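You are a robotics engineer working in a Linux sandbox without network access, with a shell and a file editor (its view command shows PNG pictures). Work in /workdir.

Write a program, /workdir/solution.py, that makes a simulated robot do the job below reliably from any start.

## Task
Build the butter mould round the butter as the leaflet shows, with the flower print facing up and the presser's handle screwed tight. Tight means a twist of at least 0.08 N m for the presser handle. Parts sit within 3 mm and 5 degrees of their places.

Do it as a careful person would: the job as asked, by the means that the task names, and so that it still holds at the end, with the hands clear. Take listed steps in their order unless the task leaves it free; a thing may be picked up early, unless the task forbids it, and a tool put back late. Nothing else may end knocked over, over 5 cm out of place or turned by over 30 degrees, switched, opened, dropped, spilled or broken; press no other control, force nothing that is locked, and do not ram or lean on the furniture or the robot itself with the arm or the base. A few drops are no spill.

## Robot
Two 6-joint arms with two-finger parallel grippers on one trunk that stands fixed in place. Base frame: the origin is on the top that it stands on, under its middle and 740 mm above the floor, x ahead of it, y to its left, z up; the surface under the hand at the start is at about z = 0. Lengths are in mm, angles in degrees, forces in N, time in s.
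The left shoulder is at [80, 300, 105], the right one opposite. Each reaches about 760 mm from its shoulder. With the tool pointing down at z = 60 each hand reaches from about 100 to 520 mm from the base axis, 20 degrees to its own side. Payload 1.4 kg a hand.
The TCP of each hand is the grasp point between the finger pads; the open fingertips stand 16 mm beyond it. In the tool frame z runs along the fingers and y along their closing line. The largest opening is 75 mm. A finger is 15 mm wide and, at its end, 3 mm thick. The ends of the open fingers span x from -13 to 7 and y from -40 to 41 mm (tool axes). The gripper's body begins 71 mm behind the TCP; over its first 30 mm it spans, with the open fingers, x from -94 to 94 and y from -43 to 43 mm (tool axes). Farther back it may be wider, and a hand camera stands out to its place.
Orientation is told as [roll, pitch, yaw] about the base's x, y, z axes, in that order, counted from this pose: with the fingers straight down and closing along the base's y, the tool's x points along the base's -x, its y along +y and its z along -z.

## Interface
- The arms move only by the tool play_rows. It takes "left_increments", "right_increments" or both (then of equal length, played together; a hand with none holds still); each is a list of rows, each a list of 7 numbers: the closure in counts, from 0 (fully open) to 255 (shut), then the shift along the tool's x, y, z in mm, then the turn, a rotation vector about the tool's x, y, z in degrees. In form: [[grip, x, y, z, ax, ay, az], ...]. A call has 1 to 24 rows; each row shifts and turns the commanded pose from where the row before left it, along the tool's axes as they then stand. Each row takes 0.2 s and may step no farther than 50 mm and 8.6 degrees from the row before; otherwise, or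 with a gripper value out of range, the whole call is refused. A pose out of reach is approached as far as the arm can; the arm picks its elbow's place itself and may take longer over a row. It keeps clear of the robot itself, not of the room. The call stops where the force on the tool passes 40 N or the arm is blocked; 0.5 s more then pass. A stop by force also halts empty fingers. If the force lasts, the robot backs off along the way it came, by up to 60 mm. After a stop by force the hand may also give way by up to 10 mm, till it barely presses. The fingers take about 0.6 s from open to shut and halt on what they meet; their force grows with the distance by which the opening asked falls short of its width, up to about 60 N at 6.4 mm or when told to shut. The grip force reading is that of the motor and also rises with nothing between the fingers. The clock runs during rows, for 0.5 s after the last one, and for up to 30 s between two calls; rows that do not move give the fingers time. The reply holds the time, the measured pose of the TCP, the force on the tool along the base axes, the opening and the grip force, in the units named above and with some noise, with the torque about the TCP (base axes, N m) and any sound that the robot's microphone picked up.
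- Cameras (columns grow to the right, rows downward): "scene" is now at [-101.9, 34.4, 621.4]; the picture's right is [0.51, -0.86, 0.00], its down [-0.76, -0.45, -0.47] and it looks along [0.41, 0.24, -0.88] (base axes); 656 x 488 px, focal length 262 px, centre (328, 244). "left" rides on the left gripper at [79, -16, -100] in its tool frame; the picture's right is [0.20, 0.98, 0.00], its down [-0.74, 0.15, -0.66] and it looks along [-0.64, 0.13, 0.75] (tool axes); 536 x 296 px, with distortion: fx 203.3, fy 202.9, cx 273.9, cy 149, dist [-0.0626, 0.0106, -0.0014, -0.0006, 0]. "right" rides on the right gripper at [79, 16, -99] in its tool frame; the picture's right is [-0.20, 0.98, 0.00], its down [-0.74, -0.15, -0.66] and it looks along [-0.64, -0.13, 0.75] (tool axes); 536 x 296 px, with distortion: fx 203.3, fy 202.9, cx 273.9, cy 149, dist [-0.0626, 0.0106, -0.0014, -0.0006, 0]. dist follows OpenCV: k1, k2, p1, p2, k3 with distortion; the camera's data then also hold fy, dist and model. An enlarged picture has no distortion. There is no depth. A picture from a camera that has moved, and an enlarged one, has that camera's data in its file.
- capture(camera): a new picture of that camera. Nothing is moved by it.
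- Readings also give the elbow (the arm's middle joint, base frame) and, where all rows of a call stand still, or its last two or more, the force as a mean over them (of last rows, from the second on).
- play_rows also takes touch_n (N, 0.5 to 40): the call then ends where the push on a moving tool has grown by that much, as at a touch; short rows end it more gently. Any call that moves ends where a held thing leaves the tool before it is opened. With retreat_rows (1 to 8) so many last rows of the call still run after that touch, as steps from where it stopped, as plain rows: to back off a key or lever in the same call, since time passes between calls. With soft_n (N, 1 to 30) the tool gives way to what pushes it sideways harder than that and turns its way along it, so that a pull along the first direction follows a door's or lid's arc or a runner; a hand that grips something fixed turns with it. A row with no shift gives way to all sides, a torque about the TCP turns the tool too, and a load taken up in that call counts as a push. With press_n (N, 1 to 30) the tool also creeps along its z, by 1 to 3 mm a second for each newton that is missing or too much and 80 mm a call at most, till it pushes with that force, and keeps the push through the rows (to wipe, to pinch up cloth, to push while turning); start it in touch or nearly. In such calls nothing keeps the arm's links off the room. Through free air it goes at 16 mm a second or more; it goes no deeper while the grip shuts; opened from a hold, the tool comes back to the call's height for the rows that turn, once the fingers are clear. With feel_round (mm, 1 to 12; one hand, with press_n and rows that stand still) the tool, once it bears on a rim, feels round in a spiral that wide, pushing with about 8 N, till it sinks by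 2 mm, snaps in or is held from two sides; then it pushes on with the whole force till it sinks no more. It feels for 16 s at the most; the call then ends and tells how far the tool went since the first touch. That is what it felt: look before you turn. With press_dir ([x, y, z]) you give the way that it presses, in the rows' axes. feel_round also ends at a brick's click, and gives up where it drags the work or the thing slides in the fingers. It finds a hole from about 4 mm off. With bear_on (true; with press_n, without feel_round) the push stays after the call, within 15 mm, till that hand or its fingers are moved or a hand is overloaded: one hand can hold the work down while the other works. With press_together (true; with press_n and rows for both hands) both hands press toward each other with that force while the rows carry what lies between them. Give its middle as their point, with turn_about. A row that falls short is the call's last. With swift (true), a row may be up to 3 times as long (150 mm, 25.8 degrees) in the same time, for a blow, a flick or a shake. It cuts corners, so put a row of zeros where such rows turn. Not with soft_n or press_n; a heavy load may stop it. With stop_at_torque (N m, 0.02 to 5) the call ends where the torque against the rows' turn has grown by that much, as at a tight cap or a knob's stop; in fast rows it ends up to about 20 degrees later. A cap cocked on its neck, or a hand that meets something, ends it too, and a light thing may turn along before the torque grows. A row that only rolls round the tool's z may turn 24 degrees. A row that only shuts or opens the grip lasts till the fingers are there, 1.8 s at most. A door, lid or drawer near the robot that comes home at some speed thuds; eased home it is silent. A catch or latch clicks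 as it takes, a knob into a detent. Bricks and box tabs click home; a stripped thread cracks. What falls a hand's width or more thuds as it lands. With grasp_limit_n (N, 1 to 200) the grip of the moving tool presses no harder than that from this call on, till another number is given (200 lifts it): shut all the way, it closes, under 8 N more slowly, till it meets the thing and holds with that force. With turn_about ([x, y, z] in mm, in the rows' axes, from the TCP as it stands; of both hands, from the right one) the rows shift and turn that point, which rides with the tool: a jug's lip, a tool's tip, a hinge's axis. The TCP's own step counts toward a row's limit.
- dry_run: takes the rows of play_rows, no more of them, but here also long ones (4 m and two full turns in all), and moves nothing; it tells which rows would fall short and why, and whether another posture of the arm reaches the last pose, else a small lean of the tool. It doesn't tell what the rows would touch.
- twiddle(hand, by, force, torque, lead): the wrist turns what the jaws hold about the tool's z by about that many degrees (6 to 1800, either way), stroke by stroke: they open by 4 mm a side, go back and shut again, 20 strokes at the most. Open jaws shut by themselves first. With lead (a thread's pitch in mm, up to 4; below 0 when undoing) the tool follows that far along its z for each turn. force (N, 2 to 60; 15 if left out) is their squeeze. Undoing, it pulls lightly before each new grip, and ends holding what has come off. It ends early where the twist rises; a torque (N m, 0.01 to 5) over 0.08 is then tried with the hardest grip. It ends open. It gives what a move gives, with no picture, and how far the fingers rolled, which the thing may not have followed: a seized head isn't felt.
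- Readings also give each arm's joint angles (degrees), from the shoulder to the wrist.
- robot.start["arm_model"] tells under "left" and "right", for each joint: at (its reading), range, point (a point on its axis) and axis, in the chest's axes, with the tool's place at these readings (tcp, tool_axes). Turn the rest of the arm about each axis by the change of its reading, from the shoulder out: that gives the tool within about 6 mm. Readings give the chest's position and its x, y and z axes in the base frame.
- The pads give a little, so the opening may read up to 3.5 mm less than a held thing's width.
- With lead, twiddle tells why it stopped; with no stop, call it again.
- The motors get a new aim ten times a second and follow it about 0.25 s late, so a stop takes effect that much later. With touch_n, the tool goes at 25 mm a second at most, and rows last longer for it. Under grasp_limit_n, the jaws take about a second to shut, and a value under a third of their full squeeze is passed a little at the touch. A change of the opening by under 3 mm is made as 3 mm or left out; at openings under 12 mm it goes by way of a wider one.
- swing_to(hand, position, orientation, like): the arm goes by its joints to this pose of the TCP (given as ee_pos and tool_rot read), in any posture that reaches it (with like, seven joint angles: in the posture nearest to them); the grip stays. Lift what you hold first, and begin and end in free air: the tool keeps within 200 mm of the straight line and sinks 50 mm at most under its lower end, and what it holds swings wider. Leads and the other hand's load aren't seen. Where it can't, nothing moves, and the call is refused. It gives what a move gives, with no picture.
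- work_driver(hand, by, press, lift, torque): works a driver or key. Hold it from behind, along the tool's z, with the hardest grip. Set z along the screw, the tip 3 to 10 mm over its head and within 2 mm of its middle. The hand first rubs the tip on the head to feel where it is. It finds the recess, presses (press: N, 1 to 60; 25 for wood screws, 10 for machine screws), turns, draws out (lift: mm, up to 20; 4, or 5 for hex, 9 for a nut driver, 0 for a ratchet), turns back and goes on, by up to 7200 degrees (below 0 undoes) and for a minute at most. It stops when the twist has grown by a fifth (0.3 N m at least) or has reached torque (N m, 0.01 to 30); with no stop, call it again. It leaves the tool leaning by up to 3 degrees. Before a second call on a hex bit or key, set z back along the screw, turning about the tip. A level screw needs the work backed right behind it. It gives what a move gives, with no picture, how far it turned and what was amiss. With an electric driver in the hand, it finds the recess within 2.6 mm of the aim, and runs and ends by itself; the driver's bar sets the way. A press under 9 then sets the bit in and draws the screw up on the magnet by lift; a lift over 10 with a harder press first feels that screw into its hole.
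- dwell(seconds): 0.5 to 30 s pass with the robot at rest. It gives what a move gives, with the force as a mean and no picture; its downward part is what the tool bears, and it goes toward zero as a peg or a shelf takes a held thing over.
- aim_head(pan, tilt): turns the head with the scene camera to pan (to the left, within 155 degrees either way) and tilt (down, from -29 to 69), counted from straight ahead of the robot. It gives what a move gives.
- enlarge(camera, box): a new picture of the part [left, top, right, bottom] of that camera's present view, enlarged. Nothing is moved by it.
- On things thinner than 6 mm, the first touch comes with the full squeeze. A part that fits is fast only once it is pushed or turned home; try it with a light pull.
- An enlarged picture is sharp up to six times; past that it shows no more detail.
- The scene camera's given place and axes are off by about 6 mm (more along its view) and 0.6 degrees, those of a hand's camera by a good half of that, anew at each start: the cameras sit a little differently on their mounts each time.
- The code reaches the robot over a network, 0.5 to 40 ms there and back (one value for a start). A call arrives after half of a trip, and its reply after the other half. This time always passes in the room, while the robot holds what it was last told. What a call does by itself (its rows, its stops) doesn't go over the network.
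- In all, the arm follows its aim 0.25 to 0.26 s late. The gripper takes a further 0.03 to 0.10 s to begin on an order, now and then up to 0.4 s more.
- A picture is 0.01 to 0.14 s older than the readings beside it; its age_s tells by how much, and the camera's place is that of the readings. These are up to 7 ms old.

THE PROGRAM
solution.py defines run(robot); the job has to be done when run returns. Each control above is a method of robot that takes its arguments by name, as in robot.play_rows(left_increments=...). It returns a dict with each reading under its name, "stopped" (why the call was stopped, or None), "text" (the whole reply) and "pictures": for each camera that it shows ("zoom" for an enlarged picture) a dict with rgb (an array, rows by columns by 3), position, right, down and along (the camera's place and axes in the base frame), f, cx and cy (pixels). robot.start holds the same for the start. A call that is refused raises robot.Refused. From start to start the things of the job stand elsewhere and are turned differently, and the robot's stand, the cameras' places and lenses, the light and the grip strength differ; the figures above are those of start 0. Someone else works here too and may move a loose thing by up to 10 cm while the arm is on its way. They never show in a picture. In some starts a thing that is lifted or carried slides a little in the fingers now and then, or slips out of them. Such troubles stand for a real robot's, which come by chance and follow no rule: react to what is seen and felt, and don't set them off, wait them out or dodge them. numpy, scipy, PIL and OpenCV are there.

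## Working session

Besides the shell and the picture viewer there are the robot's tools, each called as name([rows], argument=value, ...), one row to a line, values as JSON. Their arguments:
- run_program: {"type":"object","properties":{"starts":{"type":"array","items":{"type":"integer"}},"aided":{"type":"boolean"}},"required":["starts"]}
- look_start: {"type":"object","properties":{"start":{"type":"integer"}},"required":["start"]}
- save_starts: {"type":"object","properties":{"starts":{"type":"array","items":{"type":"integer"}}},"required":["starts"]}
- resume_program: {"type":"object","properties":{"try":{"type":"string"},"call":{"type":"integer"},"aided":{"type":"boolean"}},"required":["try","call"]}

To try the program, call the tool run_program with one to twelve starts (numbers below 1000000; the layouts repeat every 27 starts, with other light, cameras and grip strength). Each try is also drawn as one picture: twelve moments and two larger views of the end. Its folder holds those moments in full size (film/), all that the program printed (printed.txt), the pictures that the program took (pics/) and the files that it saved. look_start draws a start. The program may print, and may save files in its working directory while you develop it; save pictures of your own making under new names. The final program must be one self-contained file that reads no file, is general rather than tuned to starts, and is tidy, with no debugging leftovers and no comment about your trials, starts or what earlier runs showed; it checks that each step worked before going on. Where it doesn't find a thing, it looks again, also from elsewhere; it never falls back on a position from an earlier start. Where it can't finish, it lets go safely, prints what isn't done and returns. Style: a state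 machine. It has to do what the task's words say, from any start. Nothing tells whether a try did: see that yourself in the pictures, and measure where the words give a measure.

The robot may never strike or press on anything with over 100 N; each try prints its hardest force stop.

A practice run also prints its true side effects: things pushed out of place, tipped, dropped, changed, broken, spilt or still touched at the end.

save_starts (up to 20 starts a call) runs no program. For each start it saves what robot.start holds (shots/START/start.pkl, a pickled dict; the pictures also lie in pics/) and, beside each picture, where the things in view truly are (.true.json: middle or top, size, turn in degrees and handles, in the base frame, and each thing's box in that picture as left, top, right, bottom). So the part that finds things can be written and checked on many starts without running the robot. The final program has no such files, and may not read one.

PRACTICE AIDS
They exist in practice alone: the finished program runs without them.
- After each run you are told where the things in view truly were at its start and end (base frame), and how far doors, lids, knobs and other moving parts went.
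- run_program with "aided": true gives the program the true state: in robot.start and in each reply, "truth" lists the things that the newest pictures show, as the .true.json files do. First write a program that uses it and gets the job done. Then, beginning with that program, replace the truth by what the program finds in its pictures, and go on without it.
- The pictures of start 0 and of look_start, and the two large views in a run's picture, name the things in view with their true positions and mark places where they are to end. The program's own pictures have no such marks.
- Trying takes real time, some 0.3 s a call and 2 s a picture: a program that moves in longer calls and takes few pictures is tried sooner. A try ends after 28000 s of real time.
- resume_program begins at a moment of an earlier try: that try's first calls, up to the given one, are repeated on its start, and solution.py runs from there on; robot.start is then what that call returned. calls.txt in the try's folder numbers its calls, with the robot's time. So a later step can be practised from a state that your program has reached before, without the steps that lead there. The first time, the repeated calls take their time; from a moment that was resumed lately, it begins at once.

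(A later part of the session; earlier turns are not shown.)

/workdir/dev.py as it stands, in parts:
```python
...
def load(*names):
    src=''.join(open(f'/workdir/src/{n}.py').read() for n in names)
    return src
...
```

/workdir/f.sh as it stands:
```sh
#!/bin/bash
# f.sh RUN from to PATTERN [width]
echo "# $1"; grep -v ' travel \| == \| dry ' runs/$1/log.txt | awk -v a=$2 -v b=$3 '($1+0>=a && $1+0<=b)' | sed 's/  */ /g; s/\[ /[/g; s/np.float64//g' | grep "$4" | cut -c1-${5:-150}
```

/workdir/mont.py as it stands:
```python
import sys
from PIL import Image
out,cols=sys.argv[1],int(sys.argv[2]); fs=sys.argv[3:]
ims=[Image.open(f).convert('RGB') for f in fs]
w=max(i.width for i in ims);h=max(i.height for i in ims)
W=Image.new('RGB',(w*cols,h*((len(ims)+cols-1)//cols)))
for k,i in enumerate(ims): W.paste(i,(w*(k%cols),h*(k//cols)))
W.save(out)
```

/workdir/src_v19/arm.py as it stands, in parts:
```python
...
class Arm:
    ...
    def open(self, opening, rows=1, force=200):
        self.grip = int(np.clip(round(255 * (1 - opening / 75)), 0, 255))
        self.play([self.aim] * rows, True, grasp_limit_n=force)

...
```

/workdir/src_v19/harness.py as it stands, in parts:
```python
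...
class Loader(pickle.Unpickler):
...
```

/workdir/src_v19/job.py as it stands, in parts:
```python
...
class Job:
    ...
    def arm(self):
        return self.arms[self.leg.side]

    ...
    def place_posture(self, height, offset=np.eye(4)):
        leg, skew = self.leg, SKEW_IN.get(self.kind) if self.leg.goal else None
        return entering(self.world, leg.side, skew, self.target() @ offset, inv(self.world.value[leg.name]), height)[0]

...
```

```bash
cd /workdir; ./f.sh 085_start346 754 800 "TRUTH\|stroke\|STOPPED\|==" 150 | sed 's/ \(side\|end\|yoke\|butter\|base\|plate\)([^)]*)//g' | grep -v "TRUTH *$"; cat src/arm.py
```

```text
# 085_start346
 757 1070 TRUTH presser(399,22,103 y155 t0) handle(399,22,135 y-90 t0)
 759 1072 TRUTH presser(400,21,103 y156 t0) handle(400,20,135 y-90 t0)
 760 1073 TRUTH presser(399,22,103 y154 t1) handle(399,22,135 y-99 t1)
 761 1074 TRUTH handle(399,22,135 y-109 t1)
 762 1075 TRUTH handle(399,22,135 y-119 t1)
 763 1076 TRUTH presser(398,23,103 y154 t1) handle(398,22,135 y-129 t1)
 764 1077 TRUTH handle(398,22,135 y-139 t1)
 765 1078 TRUTH handle(398,22,135 y-149 t1)
 766 1079 TRUTH presser(398,21,111 y154 t1) handle(397,21,143 y-159 t1)
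 767 1080 TRUTH presser(399,19,111 y149 t1) handle(398,19,142 y-169 t1)
 768 1080 TRUTH handle(399,19,142 y-179 t1)
 769 1081 TRUTH presser(399,19,111 y148 t1) handle(399,19,142 y171 t1)
 770 1082 TRUTH handle(399,19,142 y161 t1)
 771 1083 TRUTH handle(399,18,142 y151 t1)
 772 1084 TRUTH presser(399,18,111 y148 t1) handle(398,18,142 y141 t1)
 772 1084 stroke 7.82 61 [7 8 4 9 10 4 5 6] [-4.2, 1.8, -1.3] 15.20 [0.91 -2.16 13.92]
 773 1085 TRUTH presser(398,19,111 y148 t1) handle(398,19,142 y141 t1)
 774 1086 TRUTH presser(399,19,111 y148 t0) handle(399,19,142 y141 t0)
 781 1108 TRUTH handle(399,20,142 y141 t0)
 782 1109 TRUTH presser(399,20,111 y148 t0)
 784 1112 TRUTH handle(399,20,142 y132 t0)
 785 1112 TRUTH presser(399,20,111 y147 t0) handle(399,19,142 y122 t0)
 786 1114 TRUTH presser(400,19,111 y144 t0) handle(400,19,142 y112 t0)
 787 1114 TRUTH presser(403,18,111 y137 t1) handle(403,18,142 y102 t1)
 788 1115 TRUTH presser(403,18,111 y134 t1) handle(402,18,142 y93 t1)
 789 1116 TRUTH handle(402,18,142 y83 t1)
 790 1117 TRUTH presser(403,18,111 y131 t1) handle(403,17,142 y73 t1)
 791 1118 TRUTH presser(403,17,111 y127 t1) handle(403,17,142 y63 t1)
 792 1119 TRUTH presser(403,17,111 y127 t2) handle(402,17,142 y53 t2)
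 793 1120 TRUTH presser(402,17,111 y125 t2) handle(401,16,142 y43 t2)
 794 1121 TRUTH presser(402,17,111 y124 t2) handle(401,17,142 y33 t2)
 795 1122 TRUTH presser(401,17,111 y123 t2) handle(400,17,141 y23 t2)
 795 1122 stroke 3.81 73 [11 10 10 7 9 6 5 5] [-6.4, 3.0, -0.3] 14.80 [2.69 -5.5 10.09]
 797 1124 TRUTH presser(402,17,111 y123 t0) handle(402,17,141 y23 t0)


# ---------------------------------------------------------------- driving an arm

LEAST_STEP = 3.0
DRAG = np.array([0.3, 0.7, 0.7, 0.5, 0.5, 0.5])
LAG_DOUBT = np.array([np.diag([d, 0.4 * d]) ** 2 for d in DRAG])


class Setback(Exception):
    """A step has not worked."""


class Arm:
    """One arm: what it is told, where it reads, and how far its soft joints trail their aim."""

    def __init__(self, robot, side):
        self.robot, self.side, self.reply = robot, side, robot.start
        self.q = inverse(side, tool_pose(robot.start, side))
        self.aim, self.way, self.grip, self.adrift = self.q.copy(), np.zeros(6), 0, False
        self.lag, self.lag_cov = np.c_[np.zeros(6), DRAG], LAG_DOUBT.copy()

    def reading(self, name):
        return self.reply[f"{self.side}_{name}"]

    def rows(self, aims, longest=np.inf, widest=np.inf):
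        poses, rows = forward(self.side, np.r_[[self.aim], aims]), []
        for A, B in zip(poses, poses[1:]):
            step = untwist(inv(A) @ B)
            parts = int(max(np.linalg.norm(step[:3]) / longest, np.linalg.norm(step[3:]) / widest)) + 1
            stops = [blend(A, B, k / parts) for k in range(parts + 1)]
            rows += [[self.grip, *untwist(inv(a) @ b).tolist()] for a, b in zip(stops, stops[1:])]
        return rows

    def play(self, aims, slipping=False, **options):
        """A row to each set of joint angles; where the fingers are expected to slip, that is no setback."""
        aims = np.clip(aims, 0.1 - HIGH, HIGH - 0.1)
        rows = self.rows(aims, 49, 8.5)
        for first in range(0, len(rows), 24):
            self.reply = self.robot.play_rows(**{self.side + "_increments": rows[first:first + 24]}, **options)
            self.q = inverse(self.side, tool_pose(self.reply, self.side))
            if self.reply["stopped"]:
                self.aim, self.way = self.q, np.zeros(6)
                if slipping and "left the tool" in self.reply["stopped"]:
                    return
                raise Setback(f"the arm {self.reply['stopped'].split(';')[0]}")
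            if "out of reach" in self.reply["text"]:
                self.aim, self.way, self.adrift = self.q + self.lag[:, 0], np.zeros(6), True
                if np.linalg.norm((forward(self.side, self.aim) - forward(self.side, aims[-1]))[:3, 3]) < 5:
                    return
                raise Setback(f"the {self.side} arm fell short")
        self.aim = aims[-1]

    def take_aim(self):
        """After a row has fallen short, tell the arm anew where to be, so that the next rows start from a known pose."""
        T = forward(self.side, self.aim) @ inv(DOWN)
        with suppress(self.robot.Refused):
            self.reply = self.robot.swing_to(hand=self.side, position=T[:3, 3].tolist(), like=list(self.reading("joint angles")),
                                             orientation=Rotation.from_matrix(T[:3, :3]).as_euler("xyz", degrees=True).tolist())
            self.q, self.adrift = inverse(self.side, tool_pose(self.reply, self.side)), False

    def leading(self, path):
        """Aims that lie ahead of the path by each joint's sag and friction."""
        aims, anchor = [], self.q.copy()
        for q in path:
            moves = np.abs(q - anchor) > 0.15 * DRAG
            self.way = np.where(moves, np.sign(q - anchor), self.way)
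            anchor = np.where(moves, q, anchor)
            aims.append(q + self.lag[:, 0] + self.way * self.lag[:, 1])
        return aims

    def follow(self, path, speed=1.0, free=True):
        """Ease along joint angles; a move through free air also teaches the joints' lag."""
        path = np.r_[[self.q], path]
        poses = forward(self.side, path)
        steps = np.array([untwist(inv(A) @ B) for A, B in zip(poses, poses[1:])])
        cost = np.maximum(np.linalg.norm(steps[:, :3], axis=1) / 40, np.linalg.norm(steps[:, 3:], axis=1) / 7) / speed
        along = np.r_[0, np.cumsum(cost + 1e-9)]
        count = np.arange(int(along[-1] + 2.2))
        pace = np.cumsum(np.minimum(np.minimum(count + 1, count[::-1] + 0.6) / 2.5, 1.0))
        rows = np.stack([np.interp(pace / pace[-1] * along[-1], along, joint) for joint in path.T], 1)
        before = self.q
        self.play(self.leading(rows))
        if free:
            self.learn(before)

    def settle(self, q, within):
        """Creep to these joint angles, and again if the soft joints leave the tool farther off than so many mm."""
        for _ in range(3):
            self.follow([q], 0.1)
            if np.linalg.norm((forward(self.side, q) - forward(self.side, self.q))[:3, 3]) < within:
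                break

    def learn(self, before):
        travel = min(np.linalg.norm(self.q - before) / 40, 1.5)
        for j in range(6):
            self.lag_cov[j] += np.diag([0.6, 0.2]) ** 2 * DRAG[j] ** 2 * (travel ** 2 + 0.02)
            h = np.array([1.0, self.way[j]])
            short = self.aim[j] - self.q[j] - h @ self.lag[j]
            if abs(self.q[j] - before[j]) > 0.15 * DRAG[j] or short * self.way[j] > 0:
                gain = self.lag_cov[j] @ h / (h @ self.lag_cov[j] @ h + (0.15 * DRAG[j]) ** 2)
                self.lag[j] += gain * short
                self.lag_cov[j] -= np.outer(gain, h @ self.lag_cov[j])
        self.lag = np.clip(self.lag, np.outer(DRAG, [-4, 0.2]), np.outer(DRAG, [4, 2.5]))

    def unlearn(self):
        """Doubt the lag again, as a move that met something has taught it wrongly."""
        self.lag[:, 1], self.lag_cov = np.minimum(self.lag[:, 1], DRAG), LAG_DOUBT.copy()

    def swing(self, stops, speed=1.0):
        """Through sets of joint angles, straight in the joints."""
        stops = [self.q, *stops]
        self.follow(np.concatenate([between(a, b, 3.0)[1:] for a, b in zip(stops, stops[1:])]), speed)
        if self.adrift:
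            self.take_aim()

    def touch_down(self):
        """Go straight down till what is held meets something."""
        T = forward(self.side, self.aim)
        self.play([inverse(self.side, shift(z=-drop) @ T) for drop in np.arange(2, max(T[2, 3], 3), 10)], touch_n=6)

    def relax(self):
        """Stop pressing: aim at where the arm is."""
        self.way = np.zeros(6)
        self.play([self.q + self.lag[:, 0]])

    def open(self, opening, rows=1, force=200):
        self.grip = int(np.clip(round(255 * (1 - opening / 75)), 0, 255))
        self.play([self.aim] * rows, True, grasp_limit_n=force)

    def nip(self, width):
        """Close on a soft thing by two least steps, asking only for what sets each off, so that the fingers don't drive on into it."""
        self.open(width + LEAST_STEP + 0.85, 3)
        for _ in range(2):
            start = self.reading("opening")
            for asked in start - np.array([1.9, 2.2, 2.5]):
                if self.reading("opening") > start - 1:
                    self.open(asked, 4)

    def shut(self, force):
        self.open(0, 3, force)


def folded(q):
    return np.r_[q[0], -10, 90, 35, 0, q[5]]


def between(a, b, step):
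    return np.linspace(a, b, int(np.abs(np.subtract(b, a)).max() / step) + 2)
```

```bash
cd /workdir; cat > tmp/h3.py <<'E'
import sys; sys.argv=['x']; __name__='m'
exec(open('/workdir/tmp/rp.py').read())
def ck(d,n): return Loader(open(f'{d}/ck/{n:04d}.pkl','rb')).load()[0]
for d in sorted(glob.glob('runs/08[45]*')):
    log=open(d+'/log.txt').read().splitlines(); S=[]
    for i,l in enumerate(log):
        w=l.split()
        if w[2:5]==['==','push','end']:
            j=ck(d,int(w[0])); a=j.arm; p=[x for x in log[i:i+400] if ' pushed ' in x][0]
            dq=j.place_posture(j.gates[0]-7)-a.q
            print(d[5:8],d[-3:],w[0],'sag',a.lag[1:4,0],'fr',a.lag[1:4,1],'way',a.way[1:4].astype(int),'dq',dq[1:4],'->',np.array(_re.findall(r'-?\d+\.\d*',p.split('[')[1])[:3],float))
        if w[2:4]==['==','screw']:
            j=ck(d,int(w[0])); S.append(j.arm.lag[1:4,1])
    print('    screw fr',d[-3:],*[s.round(1) for s in S[:6]])
E
python3 tmp/h3.py
```

```text
084 329 242 sag [-0.02 -0.53  0.02] fr [0.88 0.67 0.48] way [ 1 -1  1] dq [-0.36  2.87 -2.41] -> [ 0.49 -0.52 61.01]
084 329 290 sag [-0.69  0.76 -0.76] fr [0.67 0.55 0.49] way [-1  1 -1] dq [-0.64  2.98 -2.5 ] -> [-0.04  0.14 61.89]
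    screw fr 329 [0.6 0.3 0.2] [0.6 0.4 0.2] [0.5 0.3 0.2] [0.5 0.3 0.3] [0.5 0.1 0.2] [0.5 0.2 0.3]
084 333 243 sag [ 0.16 -0.18 -0.22] fr [0.77 0.36 0.24] way [-1  1 -1] dq [-0.09  2.15 -1.85] -> [ 0.27 -0.46 60.95]
084 333 287 sag [ 0.02 -0.33 -0.18] fr [0.87 0.63 0.42] way [ 1 -1  1] dq [-0.65  3.58 -2.9 ] -> [-0.43  0.11 61.84]
    screw fr 333 [0.8 0.5 0.3] [0.7 0.4 0.3] [0.8 0.4 0.4] [0.8 0.2 0.2] [0.8 0.2 0.1] [0.8 0.5 0.4]
085 333 316 sag [ 0.02  0.01 -0.29] fr [0.63 0.44 0.21] way [1 1 1] dq [-0.51  2.76 -2.37] -> [-5.42  0.19 68.47]
085 333 353 sag [-0.38  0.48 -0.77] fr [0.73 0.64 0.3 ] way [-1  1 -1] dq [-0.41  2.9  -2.52] -> [-4.36  0.84 67.78]
    screw fr 333
085 339 316 sag [-0.18 -0.24 -0.16] fr [0.78 0.35 0.12] way [-1 -1  1] dq [-0.71  3.62 -2.92] -> [ 0.71 -0.4  61.02]
085 339 368 sag [-0.14 -0.61  0.21] fr [0.51 0.82 0.67] way [-1  1 -1] dq [ 0.02  2.4  -2.36] -> [ 0.5  -0.8  59.03]
    screw fr 339 [0.6 0.6 0.5] [0.6 0.5 0.5] [0.6 0.5 0.3] [0.6 0.6 0.3] [0.6 0.6 0.3] [0.6 0.6 0.2]
085 340 233 sag [-0.06 -0.65  0.38] fr [0.61 0.47 0.33] way [ 1 -1  1] dq [ 1.64  0.22 -0.28] -> [ 0.09 -0.53 59.69]
085 340 279 sag [ 0.02 -0.92  0.44] fr [0.35 0.53 0.22] way [-1  1 -1] dq [ 2.76  0.55 -0.42] -> [ 0.23 -0.22 60.91]
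    screw fr 340 [0.7 0.6 0.2] [0.6 0.5 0.2] [0.6 0.6 0.3] [0.6 0.6 0.3] [0.6 0.5 0.3] [0.6 0.6 0.3]
085 341 292 sag [-0.32 -0.07 -0.45] fr [0.84 0.56 0.39] way [-1  1 -1] dq [-0.23  3.   -2.39] -> [-0.53  0.36 62.51]
085 341 344 sag [-0.16 -0.17 -0.21] fr [0.81 0.41 0.22] way [-1 -1  1] dq [-0.49  3.31 -2.61] -> [ 1.01  0.13 62.07]
    screw fr 341 [1.  0.5 0.4] [0.9 0.5 0.5] [0.8 0.4 0.4] [0.6 0.1 0.1] [0.7 0.1 0.1] [0.7 0.2 0.3]
085 342 248 sag [-0.34  0.24 -0.24] fr [0.47 0.64 0.65] way [-1  1 -1] dq [-0.05  2.44 -2.06] -> [ 0.28 -0.91 59.93]
085 342 291 sag [-0.25  0.16 -0.2 ] fr [0.37 0.48 0.38] way [-1  1 -1] dq [-0.2   2.44 -1.95] -> [-0.37 -1.12 61.55]
    screw fr 342 [0.4 0.4 0.2] [0.4 0.4 0.3] [0.5 0.4 0.5] [0.4 0.4 0.4] [0.5 0.4 0.3] [0.3 0.4 0.2]
085 343 275 sag [-0.1  -0.32  0.09] fr [0.59 0.61 0.5 ] way [-1  1 -1] dq [-0.32  2.79 -2.37] -> [ 0.5   0.61 60.  ]
085 343 326 sag [-0.03  0.02 -0.1 ] fr [0.72 0.37 0.31] way [ 1 -1  1] dq [-0.39  3.15 -2.49] -> [ 0.78  0.16 59.37]
    screw fr 343 [0.7 0.4 0.5] [0.8 0.4 0.5] [0.6 0.3 0.4] [0.6 0.3 0.4] [0.6 0.3 0.3] [0.6 0.3 0.2]
085 344 425 sag [-0.73  0.83 -0.67] fr [0.66 0.63 0.45] way [-1  1 -1] dq [-0.51  2.87 -2.46] -> [ 0.29  1.03 60.95]
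085 344 474 sag [-0.61  0.6  -0.4 ] fr [0.8  0.59 0.36] way [ 1 -1  1] dq [-0.56  3.19 -2.73] -> [ 0.94  0.05 61.08]
    screw fr 344 [0.6 0.5 0.3] [0.6 0.4 0.1] [0.6 0.6 0.5] [0.6 0.2 0.4] [0.8 0.4 0.4] [0.8 0.6 0.6]
085 345 274 sag [-0.15 -0.22 -0.46] fr [0.79 0.83 0.52] way [ 1 -1  1] dq [ 0.04  2.11 -1.94] -> [-0.22  0.6  58.77]
085 345 327 sag [ 0.   -0.62 -0.12] fr [0.77 0.71 0.53] way [ 1 -1  1] dq [ 0.04  2.18 -2.34] -> [-5.8  -2.35 67.28]
    screw fr 345 [0.8 0.5 0.3] [0.8 0.2 0.2] [1.  0.6 0.6] [1.2 0.9 0.8] [0.8 0.6 0.4] [0.9 0.5 0.4]
085 346 250 sag [-0.17 -0.09 -0.26] fr [0.65 0.61 0.73] way [-1  1 -1] dq [ 0.32  1.97 -1.92] -> [-0.65  0.34 62.34]
085 346 296 sag [-0.36 -0.21 -0.46] fr [0.89 0.66 0.25] way [ 1  1 -1] dq [ 0.2   2.09 -2.29] -> [ 0.71  0.36 60.76]
    screw fr 346 [0.8 0.6 0.3] [0.8 0.5 0.3] [0.7 0.3 0.1] [0.9 0.8 0.6] [1.2 1.  0.7] [1.2 1.1 0.8]
085 347 279 sag [-0.51 -0.06  0.07] fr [0.6  0.47 0.29] way [-1  1 -1] dq [ 1.96 -0.12  0.14] -> [ 0.31  0.5  60.81]
085 347 372 sag [-0.66  0.32 -0.58] fr [0.38 0.14 0.24] way [-1  1 -1] dq [-2.21  5.73 -3.78] -> [ 0.6  -0.03 58.85]
    screw fr 347 [0.7 0.5 0.2] [0.7 0.5 0.3] [0.7 0.5 0.4] [0.7 0.5 0.4] [0.6 0.4 0.3] [0.6 0.4 0.4]
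085 348 365 sag [-0.16 -0.7   0.11] fr [0.92 0.36 0.31] way [-1  1 -1] dq [-2.2   6.16 -4.2 ] -> [ 0.3  -0.44 63.37]
085 348 416 sag [ 0.61 -0.07  0.75] fr [1.11 0.14 0.9 ] way [-1  1 -1] dq [-2.39  6.62 -4.51] -> [-1.79 -0.48 54.46]
    screw fr 348 [0.5 0.5 0.4] [0.5 0.4 0.4] [0.5 0.4 0.3] [0.5 0.4 0.2] [0.5 0.5 0.3] [0.6 0.5 0.3]
085 349 330 sag [-0.02 -0.99  0.42] fr [0.78 0.41 0.3 ] way [-1 -1  1] dq [-1.05  3.8  -3.03] -> [ 0.09  0.32 63.45]
085 349 377 sag [-0.56  0.27 -0.38] fr [0.75 0.43 0.28] way [ 1  1 -1] dq [-0.58  2.92 -2.53] -> [ 0.79  0.37 63.8 ]
    screw fr 349 [0.5 0.5 0.2] [0.5 0.5 0.2] [0.4 0.5 0.2] [0.4 0.5 0.2] [0.4 0.4 0.2] [0.4 0.4 0.1]
```

```bash
cd /workdir; ./f.sh 085_start333 150 400 "TRUTH.*\(side\|end\|base\)(4\|TRUTH.*side(38\|CHECK\|pushed\|  off side\|SETBACK\| watch \[" 170 | awk '$1>=165' | grep -v "^ *\(2[0-5][0-9]\|30[0-9]\) " | tail -52; cd runs/085_start333/ov; python3 /workdir/mont.py /workdir/tmp/m.png 2 0315.jpg 0316.jpg 0319.jpg 0320.jpg
```

```text
 297 406 TRUTH end(420,-277,143 y-89 t0)
 310 421 watch [-0.52 1.15 71.2 -0.07 0. -0.06] in hand [1.93 0.09 1.99 0.08 0.8 0.01]
 311 428 TRUTH end(422,-280,133 y-90 t1)
 312 429 TRUTH end(422,-279,132 y-89 t0)
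 313 430 TRUTH end(421,-278,132 y-90 t0)
 316 430 watch [0.27 0.39 70.3 0.14 -0.11 -0.25] in hand [1.93 0.11 1.98 0.09 0.75 0.01]
 317 437 TRUTH side(455,-216,58 y91 t4) end(426,-278,130 y-89 t2)
 317 437 pushed 0 [-5.42 0.19 68.47 0.08 1.33 -0.02] [3.3, -0.2, 3.1]
 320 437 watch [-3.05 0.17 68.15 0.15 1.48 -0. ] in hand [1.92 0.13 2.02 0.11 0.56 0.03]
 321 448 TRUTH butter(420,-217,64 y91 t0) side(453,-216,58 y91 t1) end(426,-277,129 y-89 t2)
 322 450 TRUTH side(452,-216,58 y91 t0) end(426,-276,129 y-89 t2)
 322 450 pushed 1.00 [-2.78 -1.03 67.67 -0.14 1.29 -0.13] [0.9, -0.4, 3.0]
 325 450 watch [-5.7 -1.86 67.65 -0.25 1.5 -0.07] in hand [1.92 0.13 2.11 0.11 0.32 0.03]
 326 462 TRUTH end(419,-278,130 y-89 t0)
 327 463 TRUTH end(420,-278,128 y-89 t4)
 327 463 pushed 2.00 [-2.85 -1.08 65.97 -0.06 1.14 0.27] [-0.2, -0.4, 3.7]
 330 463 watch [3.47 -0.67 66.49 0.06 -4.15 0.19] in hand [0.92 0.24 2.2 0.2 5.66 0.08]
 331 474 TRUTH butter(421,-217,64 y91 t0) side(388,-217,58 y91 t1) end(419,-278,129 y-89 t2)
 332 476 TRUTH side(453,-216,58 y91 t1) side(388,-217,58 y91 t0) end(421,-278,129 y-89 t3)
 332 476 pushed 3.00 [-1.8 0.42 67.04 0.01 1.03 0.04] [-1.2, 0.2, 1.7]
 335 476 watch [3.39 -0.45 67.37 0.04 -2.7 0.3 ] in hand [0.51 0.26 2.1 0.21 9.39 0.04]
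 335 476 SETBACK the end 1 does not go in
 336 483 TRUTH side(452,-216,58 y91 t0) end(422,-277,178 y-89 t3)
 339 488 TRUTH end(417,-153,142 y-89 t1)
 342 488 watch [2.64 -1.85 80.62 0.58 -0.29 0.3 ] in hand [-0.2 0.07 0.11 0.04 0.1 -0.02]
 343 494 TRUTH end(421,-156,136 y-89 t0)
 344 495 TRUTH end(420,-156,135 y-89 t0)
 347 495 watch [-0.52 0.58 73.94 0.2 -0.01 -0.08] in hand [-0.3 0.1 0.19 0.07 0.14 -0.03]
 348 503 TRUTH end(419,-155,134 y-89 t1)
 349 504 TRUTH end(419,-155,133 y-89 t0)
 353 504 watch [0.36 -0.5 71.48 -0.26 -0.17 0.09] in hand [-0.34 0.11 0.26 0.07 0.19 -0.03]
 354 512 TRUTH side(455,-216,58 y91 t3) end(423,-157,130 y-89 t2)
 354 512 pushed 0 [-4.36 0.84 67.78 -0.19 1.64 -0.44] [1.8, 0.8, 2.7]
 357 512 watch [-2.62 1.55 68.08 -0.19 1.75 -0.5 ] in hand [-0.37 0.11 0.31 0.07 0.15 -0.03]
 358 523 TRUTH side(452,-216,58 y91 t1) end(422,-157,129 y-89 t2)
 359 525 TRUTH side(454,-216,58 y91 t3) end(427,-156,129 y-89 t3)
 359 525 pushed 1.00 [-5.42 -1.19 67.19 -0.27 1.73 -0.12] [0.9, 0.1, 3.9]
 362 525 watch [-6.75 0.46 67.85 0.01 2.43 -0.27] in hand [-0.23 0.07 0.35 0.21 -0.47 -0.05]
 363 536 TRUTH side(451,-216,58 y91 t2) end(423,-154,129 y-89 t2)
 364 538 TRUTH side(454,-216,58 y91 t3) end(427,-153,129 y-89 t4)
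 364 538 pushed 2.00 [-5.47 -2.48 67.04 -0.5 1.86 0.07] [-1.2, 0.6, 2.8]
 367 538 watch [-7.76 -1.92 66.93 -0.2 3.46 -0.05] in hand [0.02 -0.03 0.58 0.55 -2.06 -0.17]
 368 549 TRUTH side(452,-216,58 y91 t0) side(387,-217,58 y91 t2) end(416,-156,125 y-88 t1)
 369 550 TRUTH side(454,-216,58 y91 t3) side(388,-218,58 y91 t0) end(419,-156,120 y-89 t1)
 369 550 pushed 3.00 [2.14 1.61 57.94 0.14 0.07 0.02] [-3.0, -1.5, -2.3]
 370 553 TRUTH side(459,-216,58 y91 t11) side(382,-217,58 y91 t12) end(417,-155,64 y-89 t0)
 373 553 watch [1.83 -0.19 1.78 -0.03 0.42 0.25] in hand [0.75 -0.02 0.79 0.62 -3.09 -0.18]
 374 564 TRUTH base(421,-217,18 y-89 t0) side(459,-216,58 y91 t12)
 375 565 TRUTH side(459,-216,58 y91 t11)
 385 574 CHECK end 1 True [0.27 0.05 0.06 -0.17 0.04 0.41]
 394 595 TRUTH side(459,-216,58 y91 t12) side(387,-217,58 y91 t1) end(417,-155,64 y-89 t1)
 397 598 TRUTH side(386,-217,58 y91 t4) end(417,-155,65 y-89 t1)
```

View /workdir/tmp/m.png

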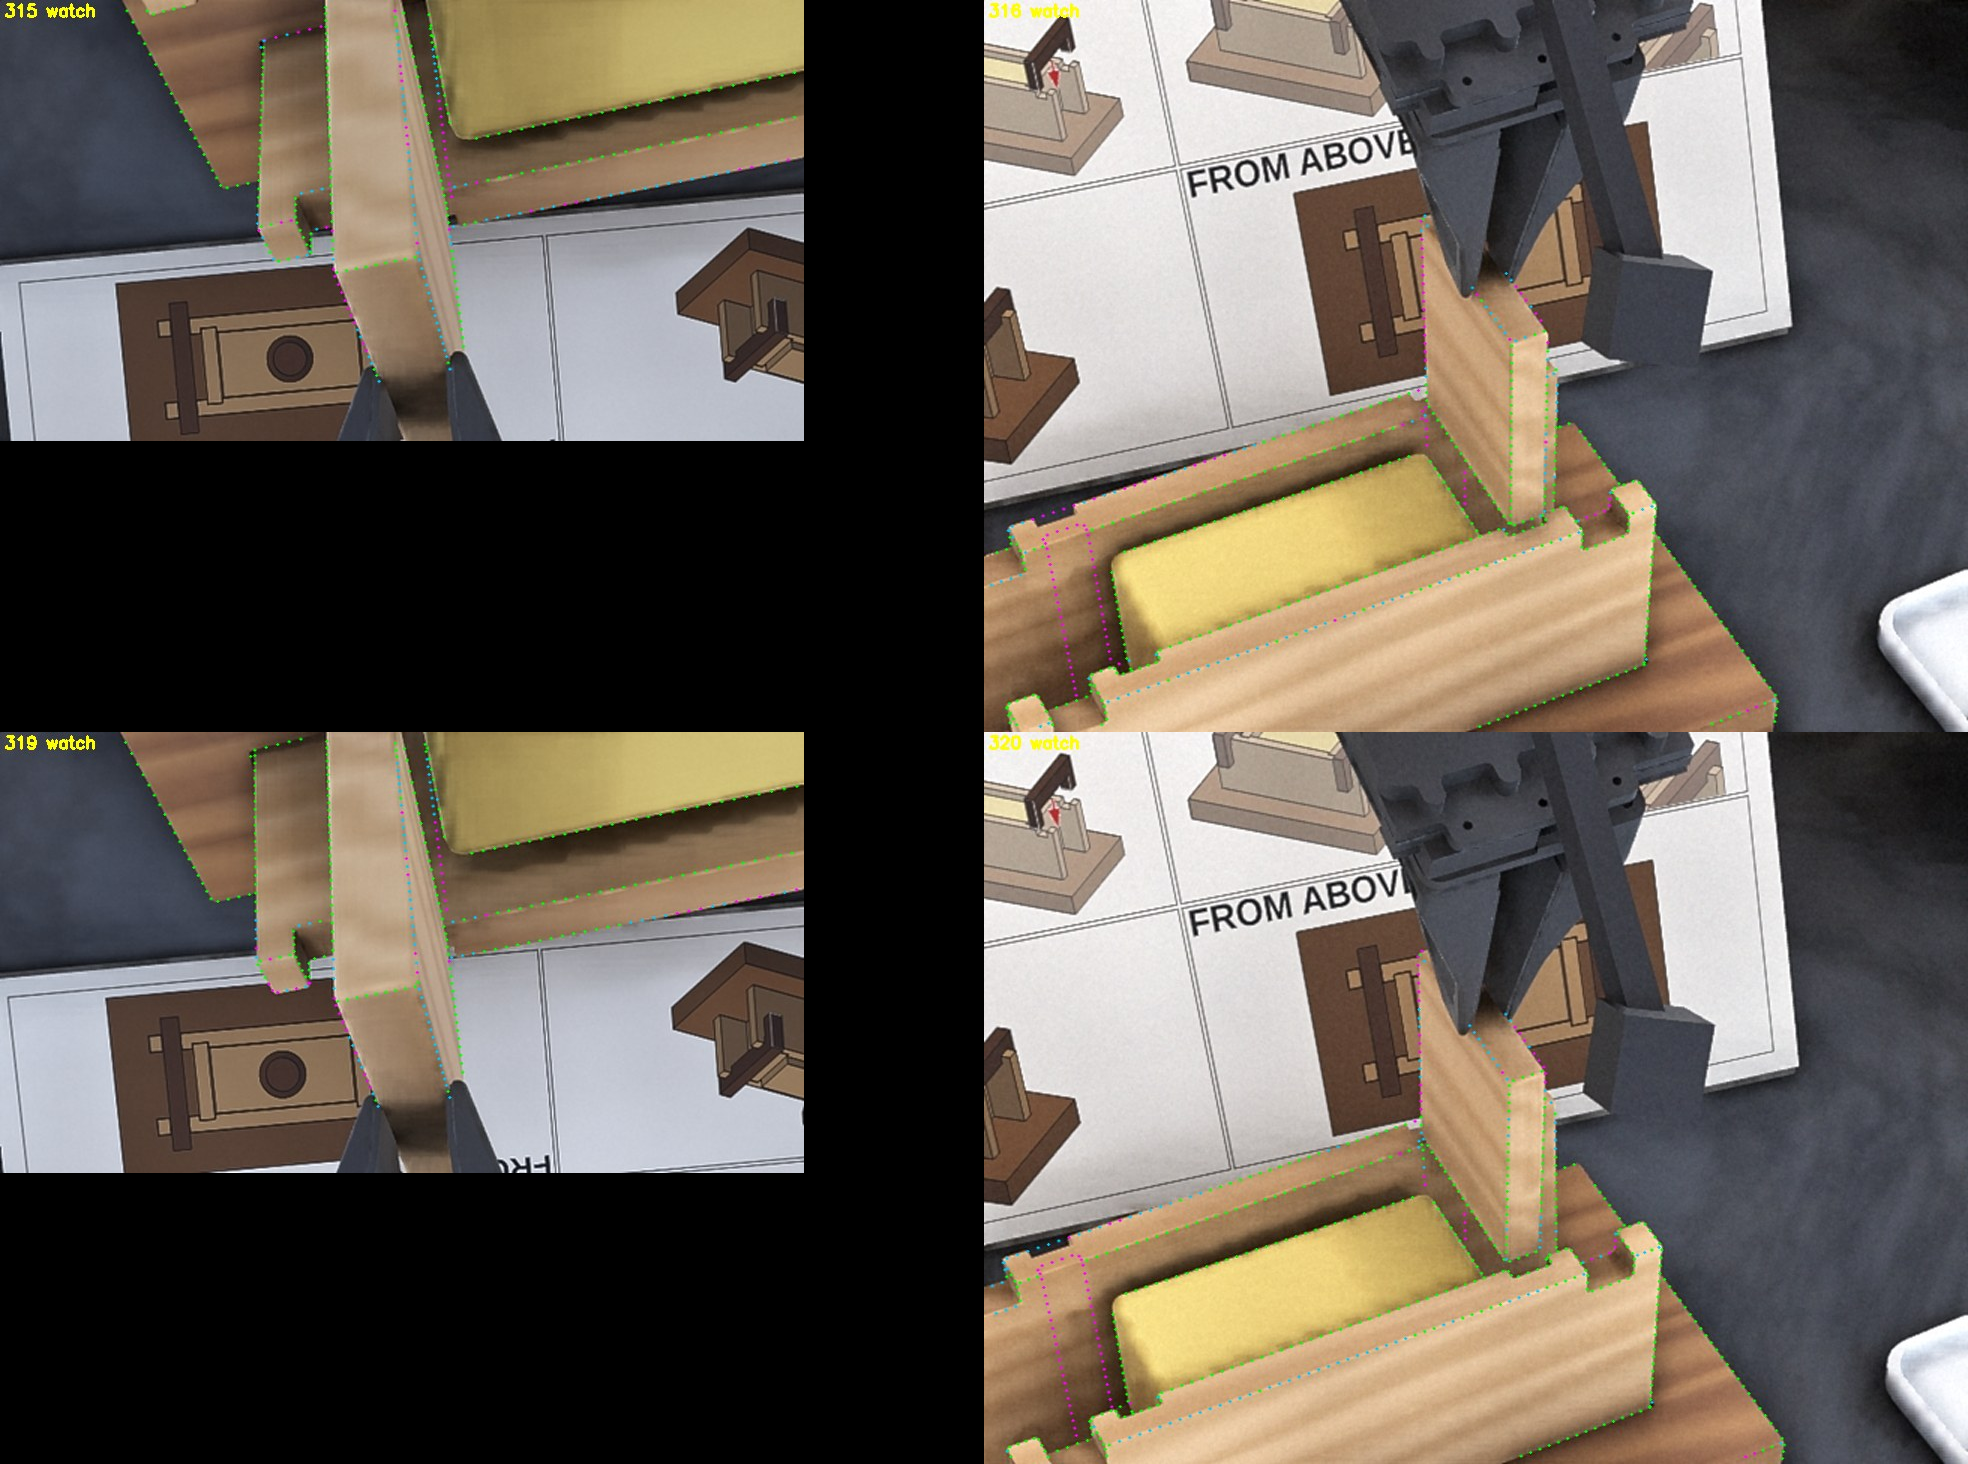

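```bash
cd /workdir; ./f.sh 085_start333 185 280 "TRUTH.*side\|CHECK\|pushed\|SETBACK\|LEG\|RUMMAGE\|adopt\|mishap side 1\|MISHAP side 1" 150 | cut -c1-150; ls runs/085_start333/ov | awk '$1>="0200" && $1<"0281"' | tr '\n' ' '; grep -n "def make_side" -A14 src/parts.py; grep -n "^SPINS" src/*.py;  cd runs/085_start333/ov; python3 /workdir/mont.py /workdir/tmp/m.png 2 0230.jpg $(ls | awk '$1>="0231" && $1<"0240"' | tail -1) 0278.jpg 0279.jpg
```

```text
# 085_start333
 191 220 CHECK side 2 True [0.53 0.15 0.03 0.05 0.01 0.05]
 191 220 LEG side 1 right side B lean 20.00 [-71.58 -0. 73.26] 0.55 [453.17 -213.32 19.81] 12
 198 231 no mishap side 1 [0.8] [-0.32 0.05 0.04 -0.09 0.02 -0. ]
 202 237 TRUTH side(199,58,46 y-52 t1)
 203 238 TRUTH side(199,58,65 y-52 t0) end(98,39,42 y38 t0)
 204 240 TRUTH side(182,82,46 y-52 t1) end(98,39,42 y39 t0)
 204 240 SETBACK the arm stopped in row 6 (right hand): the held thing left the tool
 205 242 TRUTH side(182,82,46 y-52 t0)
 220 254 RUMMAGE side 1 0 [168.18 96.18 91.18]
 228 279 RUMMAGE side 1 1 [181.84 84.46 46.64]
 230 279 adopt side 1 0.66 [75. 52. 69. 58. 73. 53. 72. 56.]
 230 279 LEG side 1 right side B lean 0.00 [-75. 0. 72.] 1.15 [453.61 -213.59 19.77] 12
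 240 309 no mishap side 1 [0.59 0.52 0.51] [-0.18 -0.12 -0.21 -0.14 0. 0.02]
 245 317 TRUTH side(182,82,46 y-52 t2)
 246 318 TRUTH side(182,80,58 y-52 t2)
 247 324 TRUTH side(394,-18,124 y-162 t5)
 248 329 TRUTH side(471,-211,97 y92 t4)
 249 330 TRUTH side(471,-211,95 y91 t3)
 251 331 TRUTH side(464,-216,77 y91 t1)
 254 331 TRUTH side(464,-216,76 y91 t1)
 254 331 MISHAP side 1 [0.41 0.37 0.39 0.39 0.39] [-2.61 -0.05 -2.97 -0.04 1.04 0.06]
 255 338 TRUTH side(456,-217,72 y91 t1)
 258 338 no mishap side 1 [0.45 0.45 0.45 0.36 0.36] [-0.1 -0.05 -0.39 -0.01 -0.03 -0.03]
 259 344 TRUTH side(453,-218,70 y91 t1)
 260 345 TRUTH side(452,-217,69 y91 t0)
 263 345 no mishap side 1 [0.44 0.45 0.42 0.35 0.35] [0.02 0.15 -0.15 -0.07 -0.16 0.08]
 264 353 TRUTH butter(420,-217,64 y90 t0) side(452,-217,59 y91 t0)
 264 353 pushed 0 [0.11 0.15 -0.32 0.14 -0.03 -0.1 ] [0.3, 0.3, 0.3]
 267 353 no mishap side 1 [0.5 0.47 0.47 0.39 0.38] [-0.04 -0.04 0.17 0. -0.04 -0.03]
 269 361 TRUTH side(452,-216,59 y91 t1)
 270 362 TRUTH side(452,-216,58 y91 t0)
 271 363 TRUTH side(453,-216,58 y91 t0)
 275 364 no mishap side 1 [0.54 0.48 0.48 0.39 0.39] [-0.37 0.06 -0.01 -0.03 -0.03 -0.17]
 279 372 no mishap side 1 [0.58 0.52 0.52 0.43 0.43] [0.03 0.09 -0.01 0.04 0.02 -0.02]
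 279 372 CHECK side 1 True [-0.36 0.12 -0.02 0.01 -0.01 -0.17]
 279 372 LEG end 1 right end B lean 20.00 [-3.42 0. 78.76] 0.42 [422.45 -274.51 27.66] 11.40
0230.jpg 0237.jpg 0239.jpg 0240.jpg 0250.jpg 0252.jpg 0253.jpg 0254.jpg 0256.jpg 0257.jpg 0258.jpg 0261.jpg 0262.jpg 0263.jpg 0265.jpg 0266.jpg 0267.jpg 0273.jpg 0274.jpg 0275.jpg 0277.jpg 0278.jpg 0279.jpg src/parts.py:69:SPINS = {"side": [0], "handle": range(0, 360, 15)}
```

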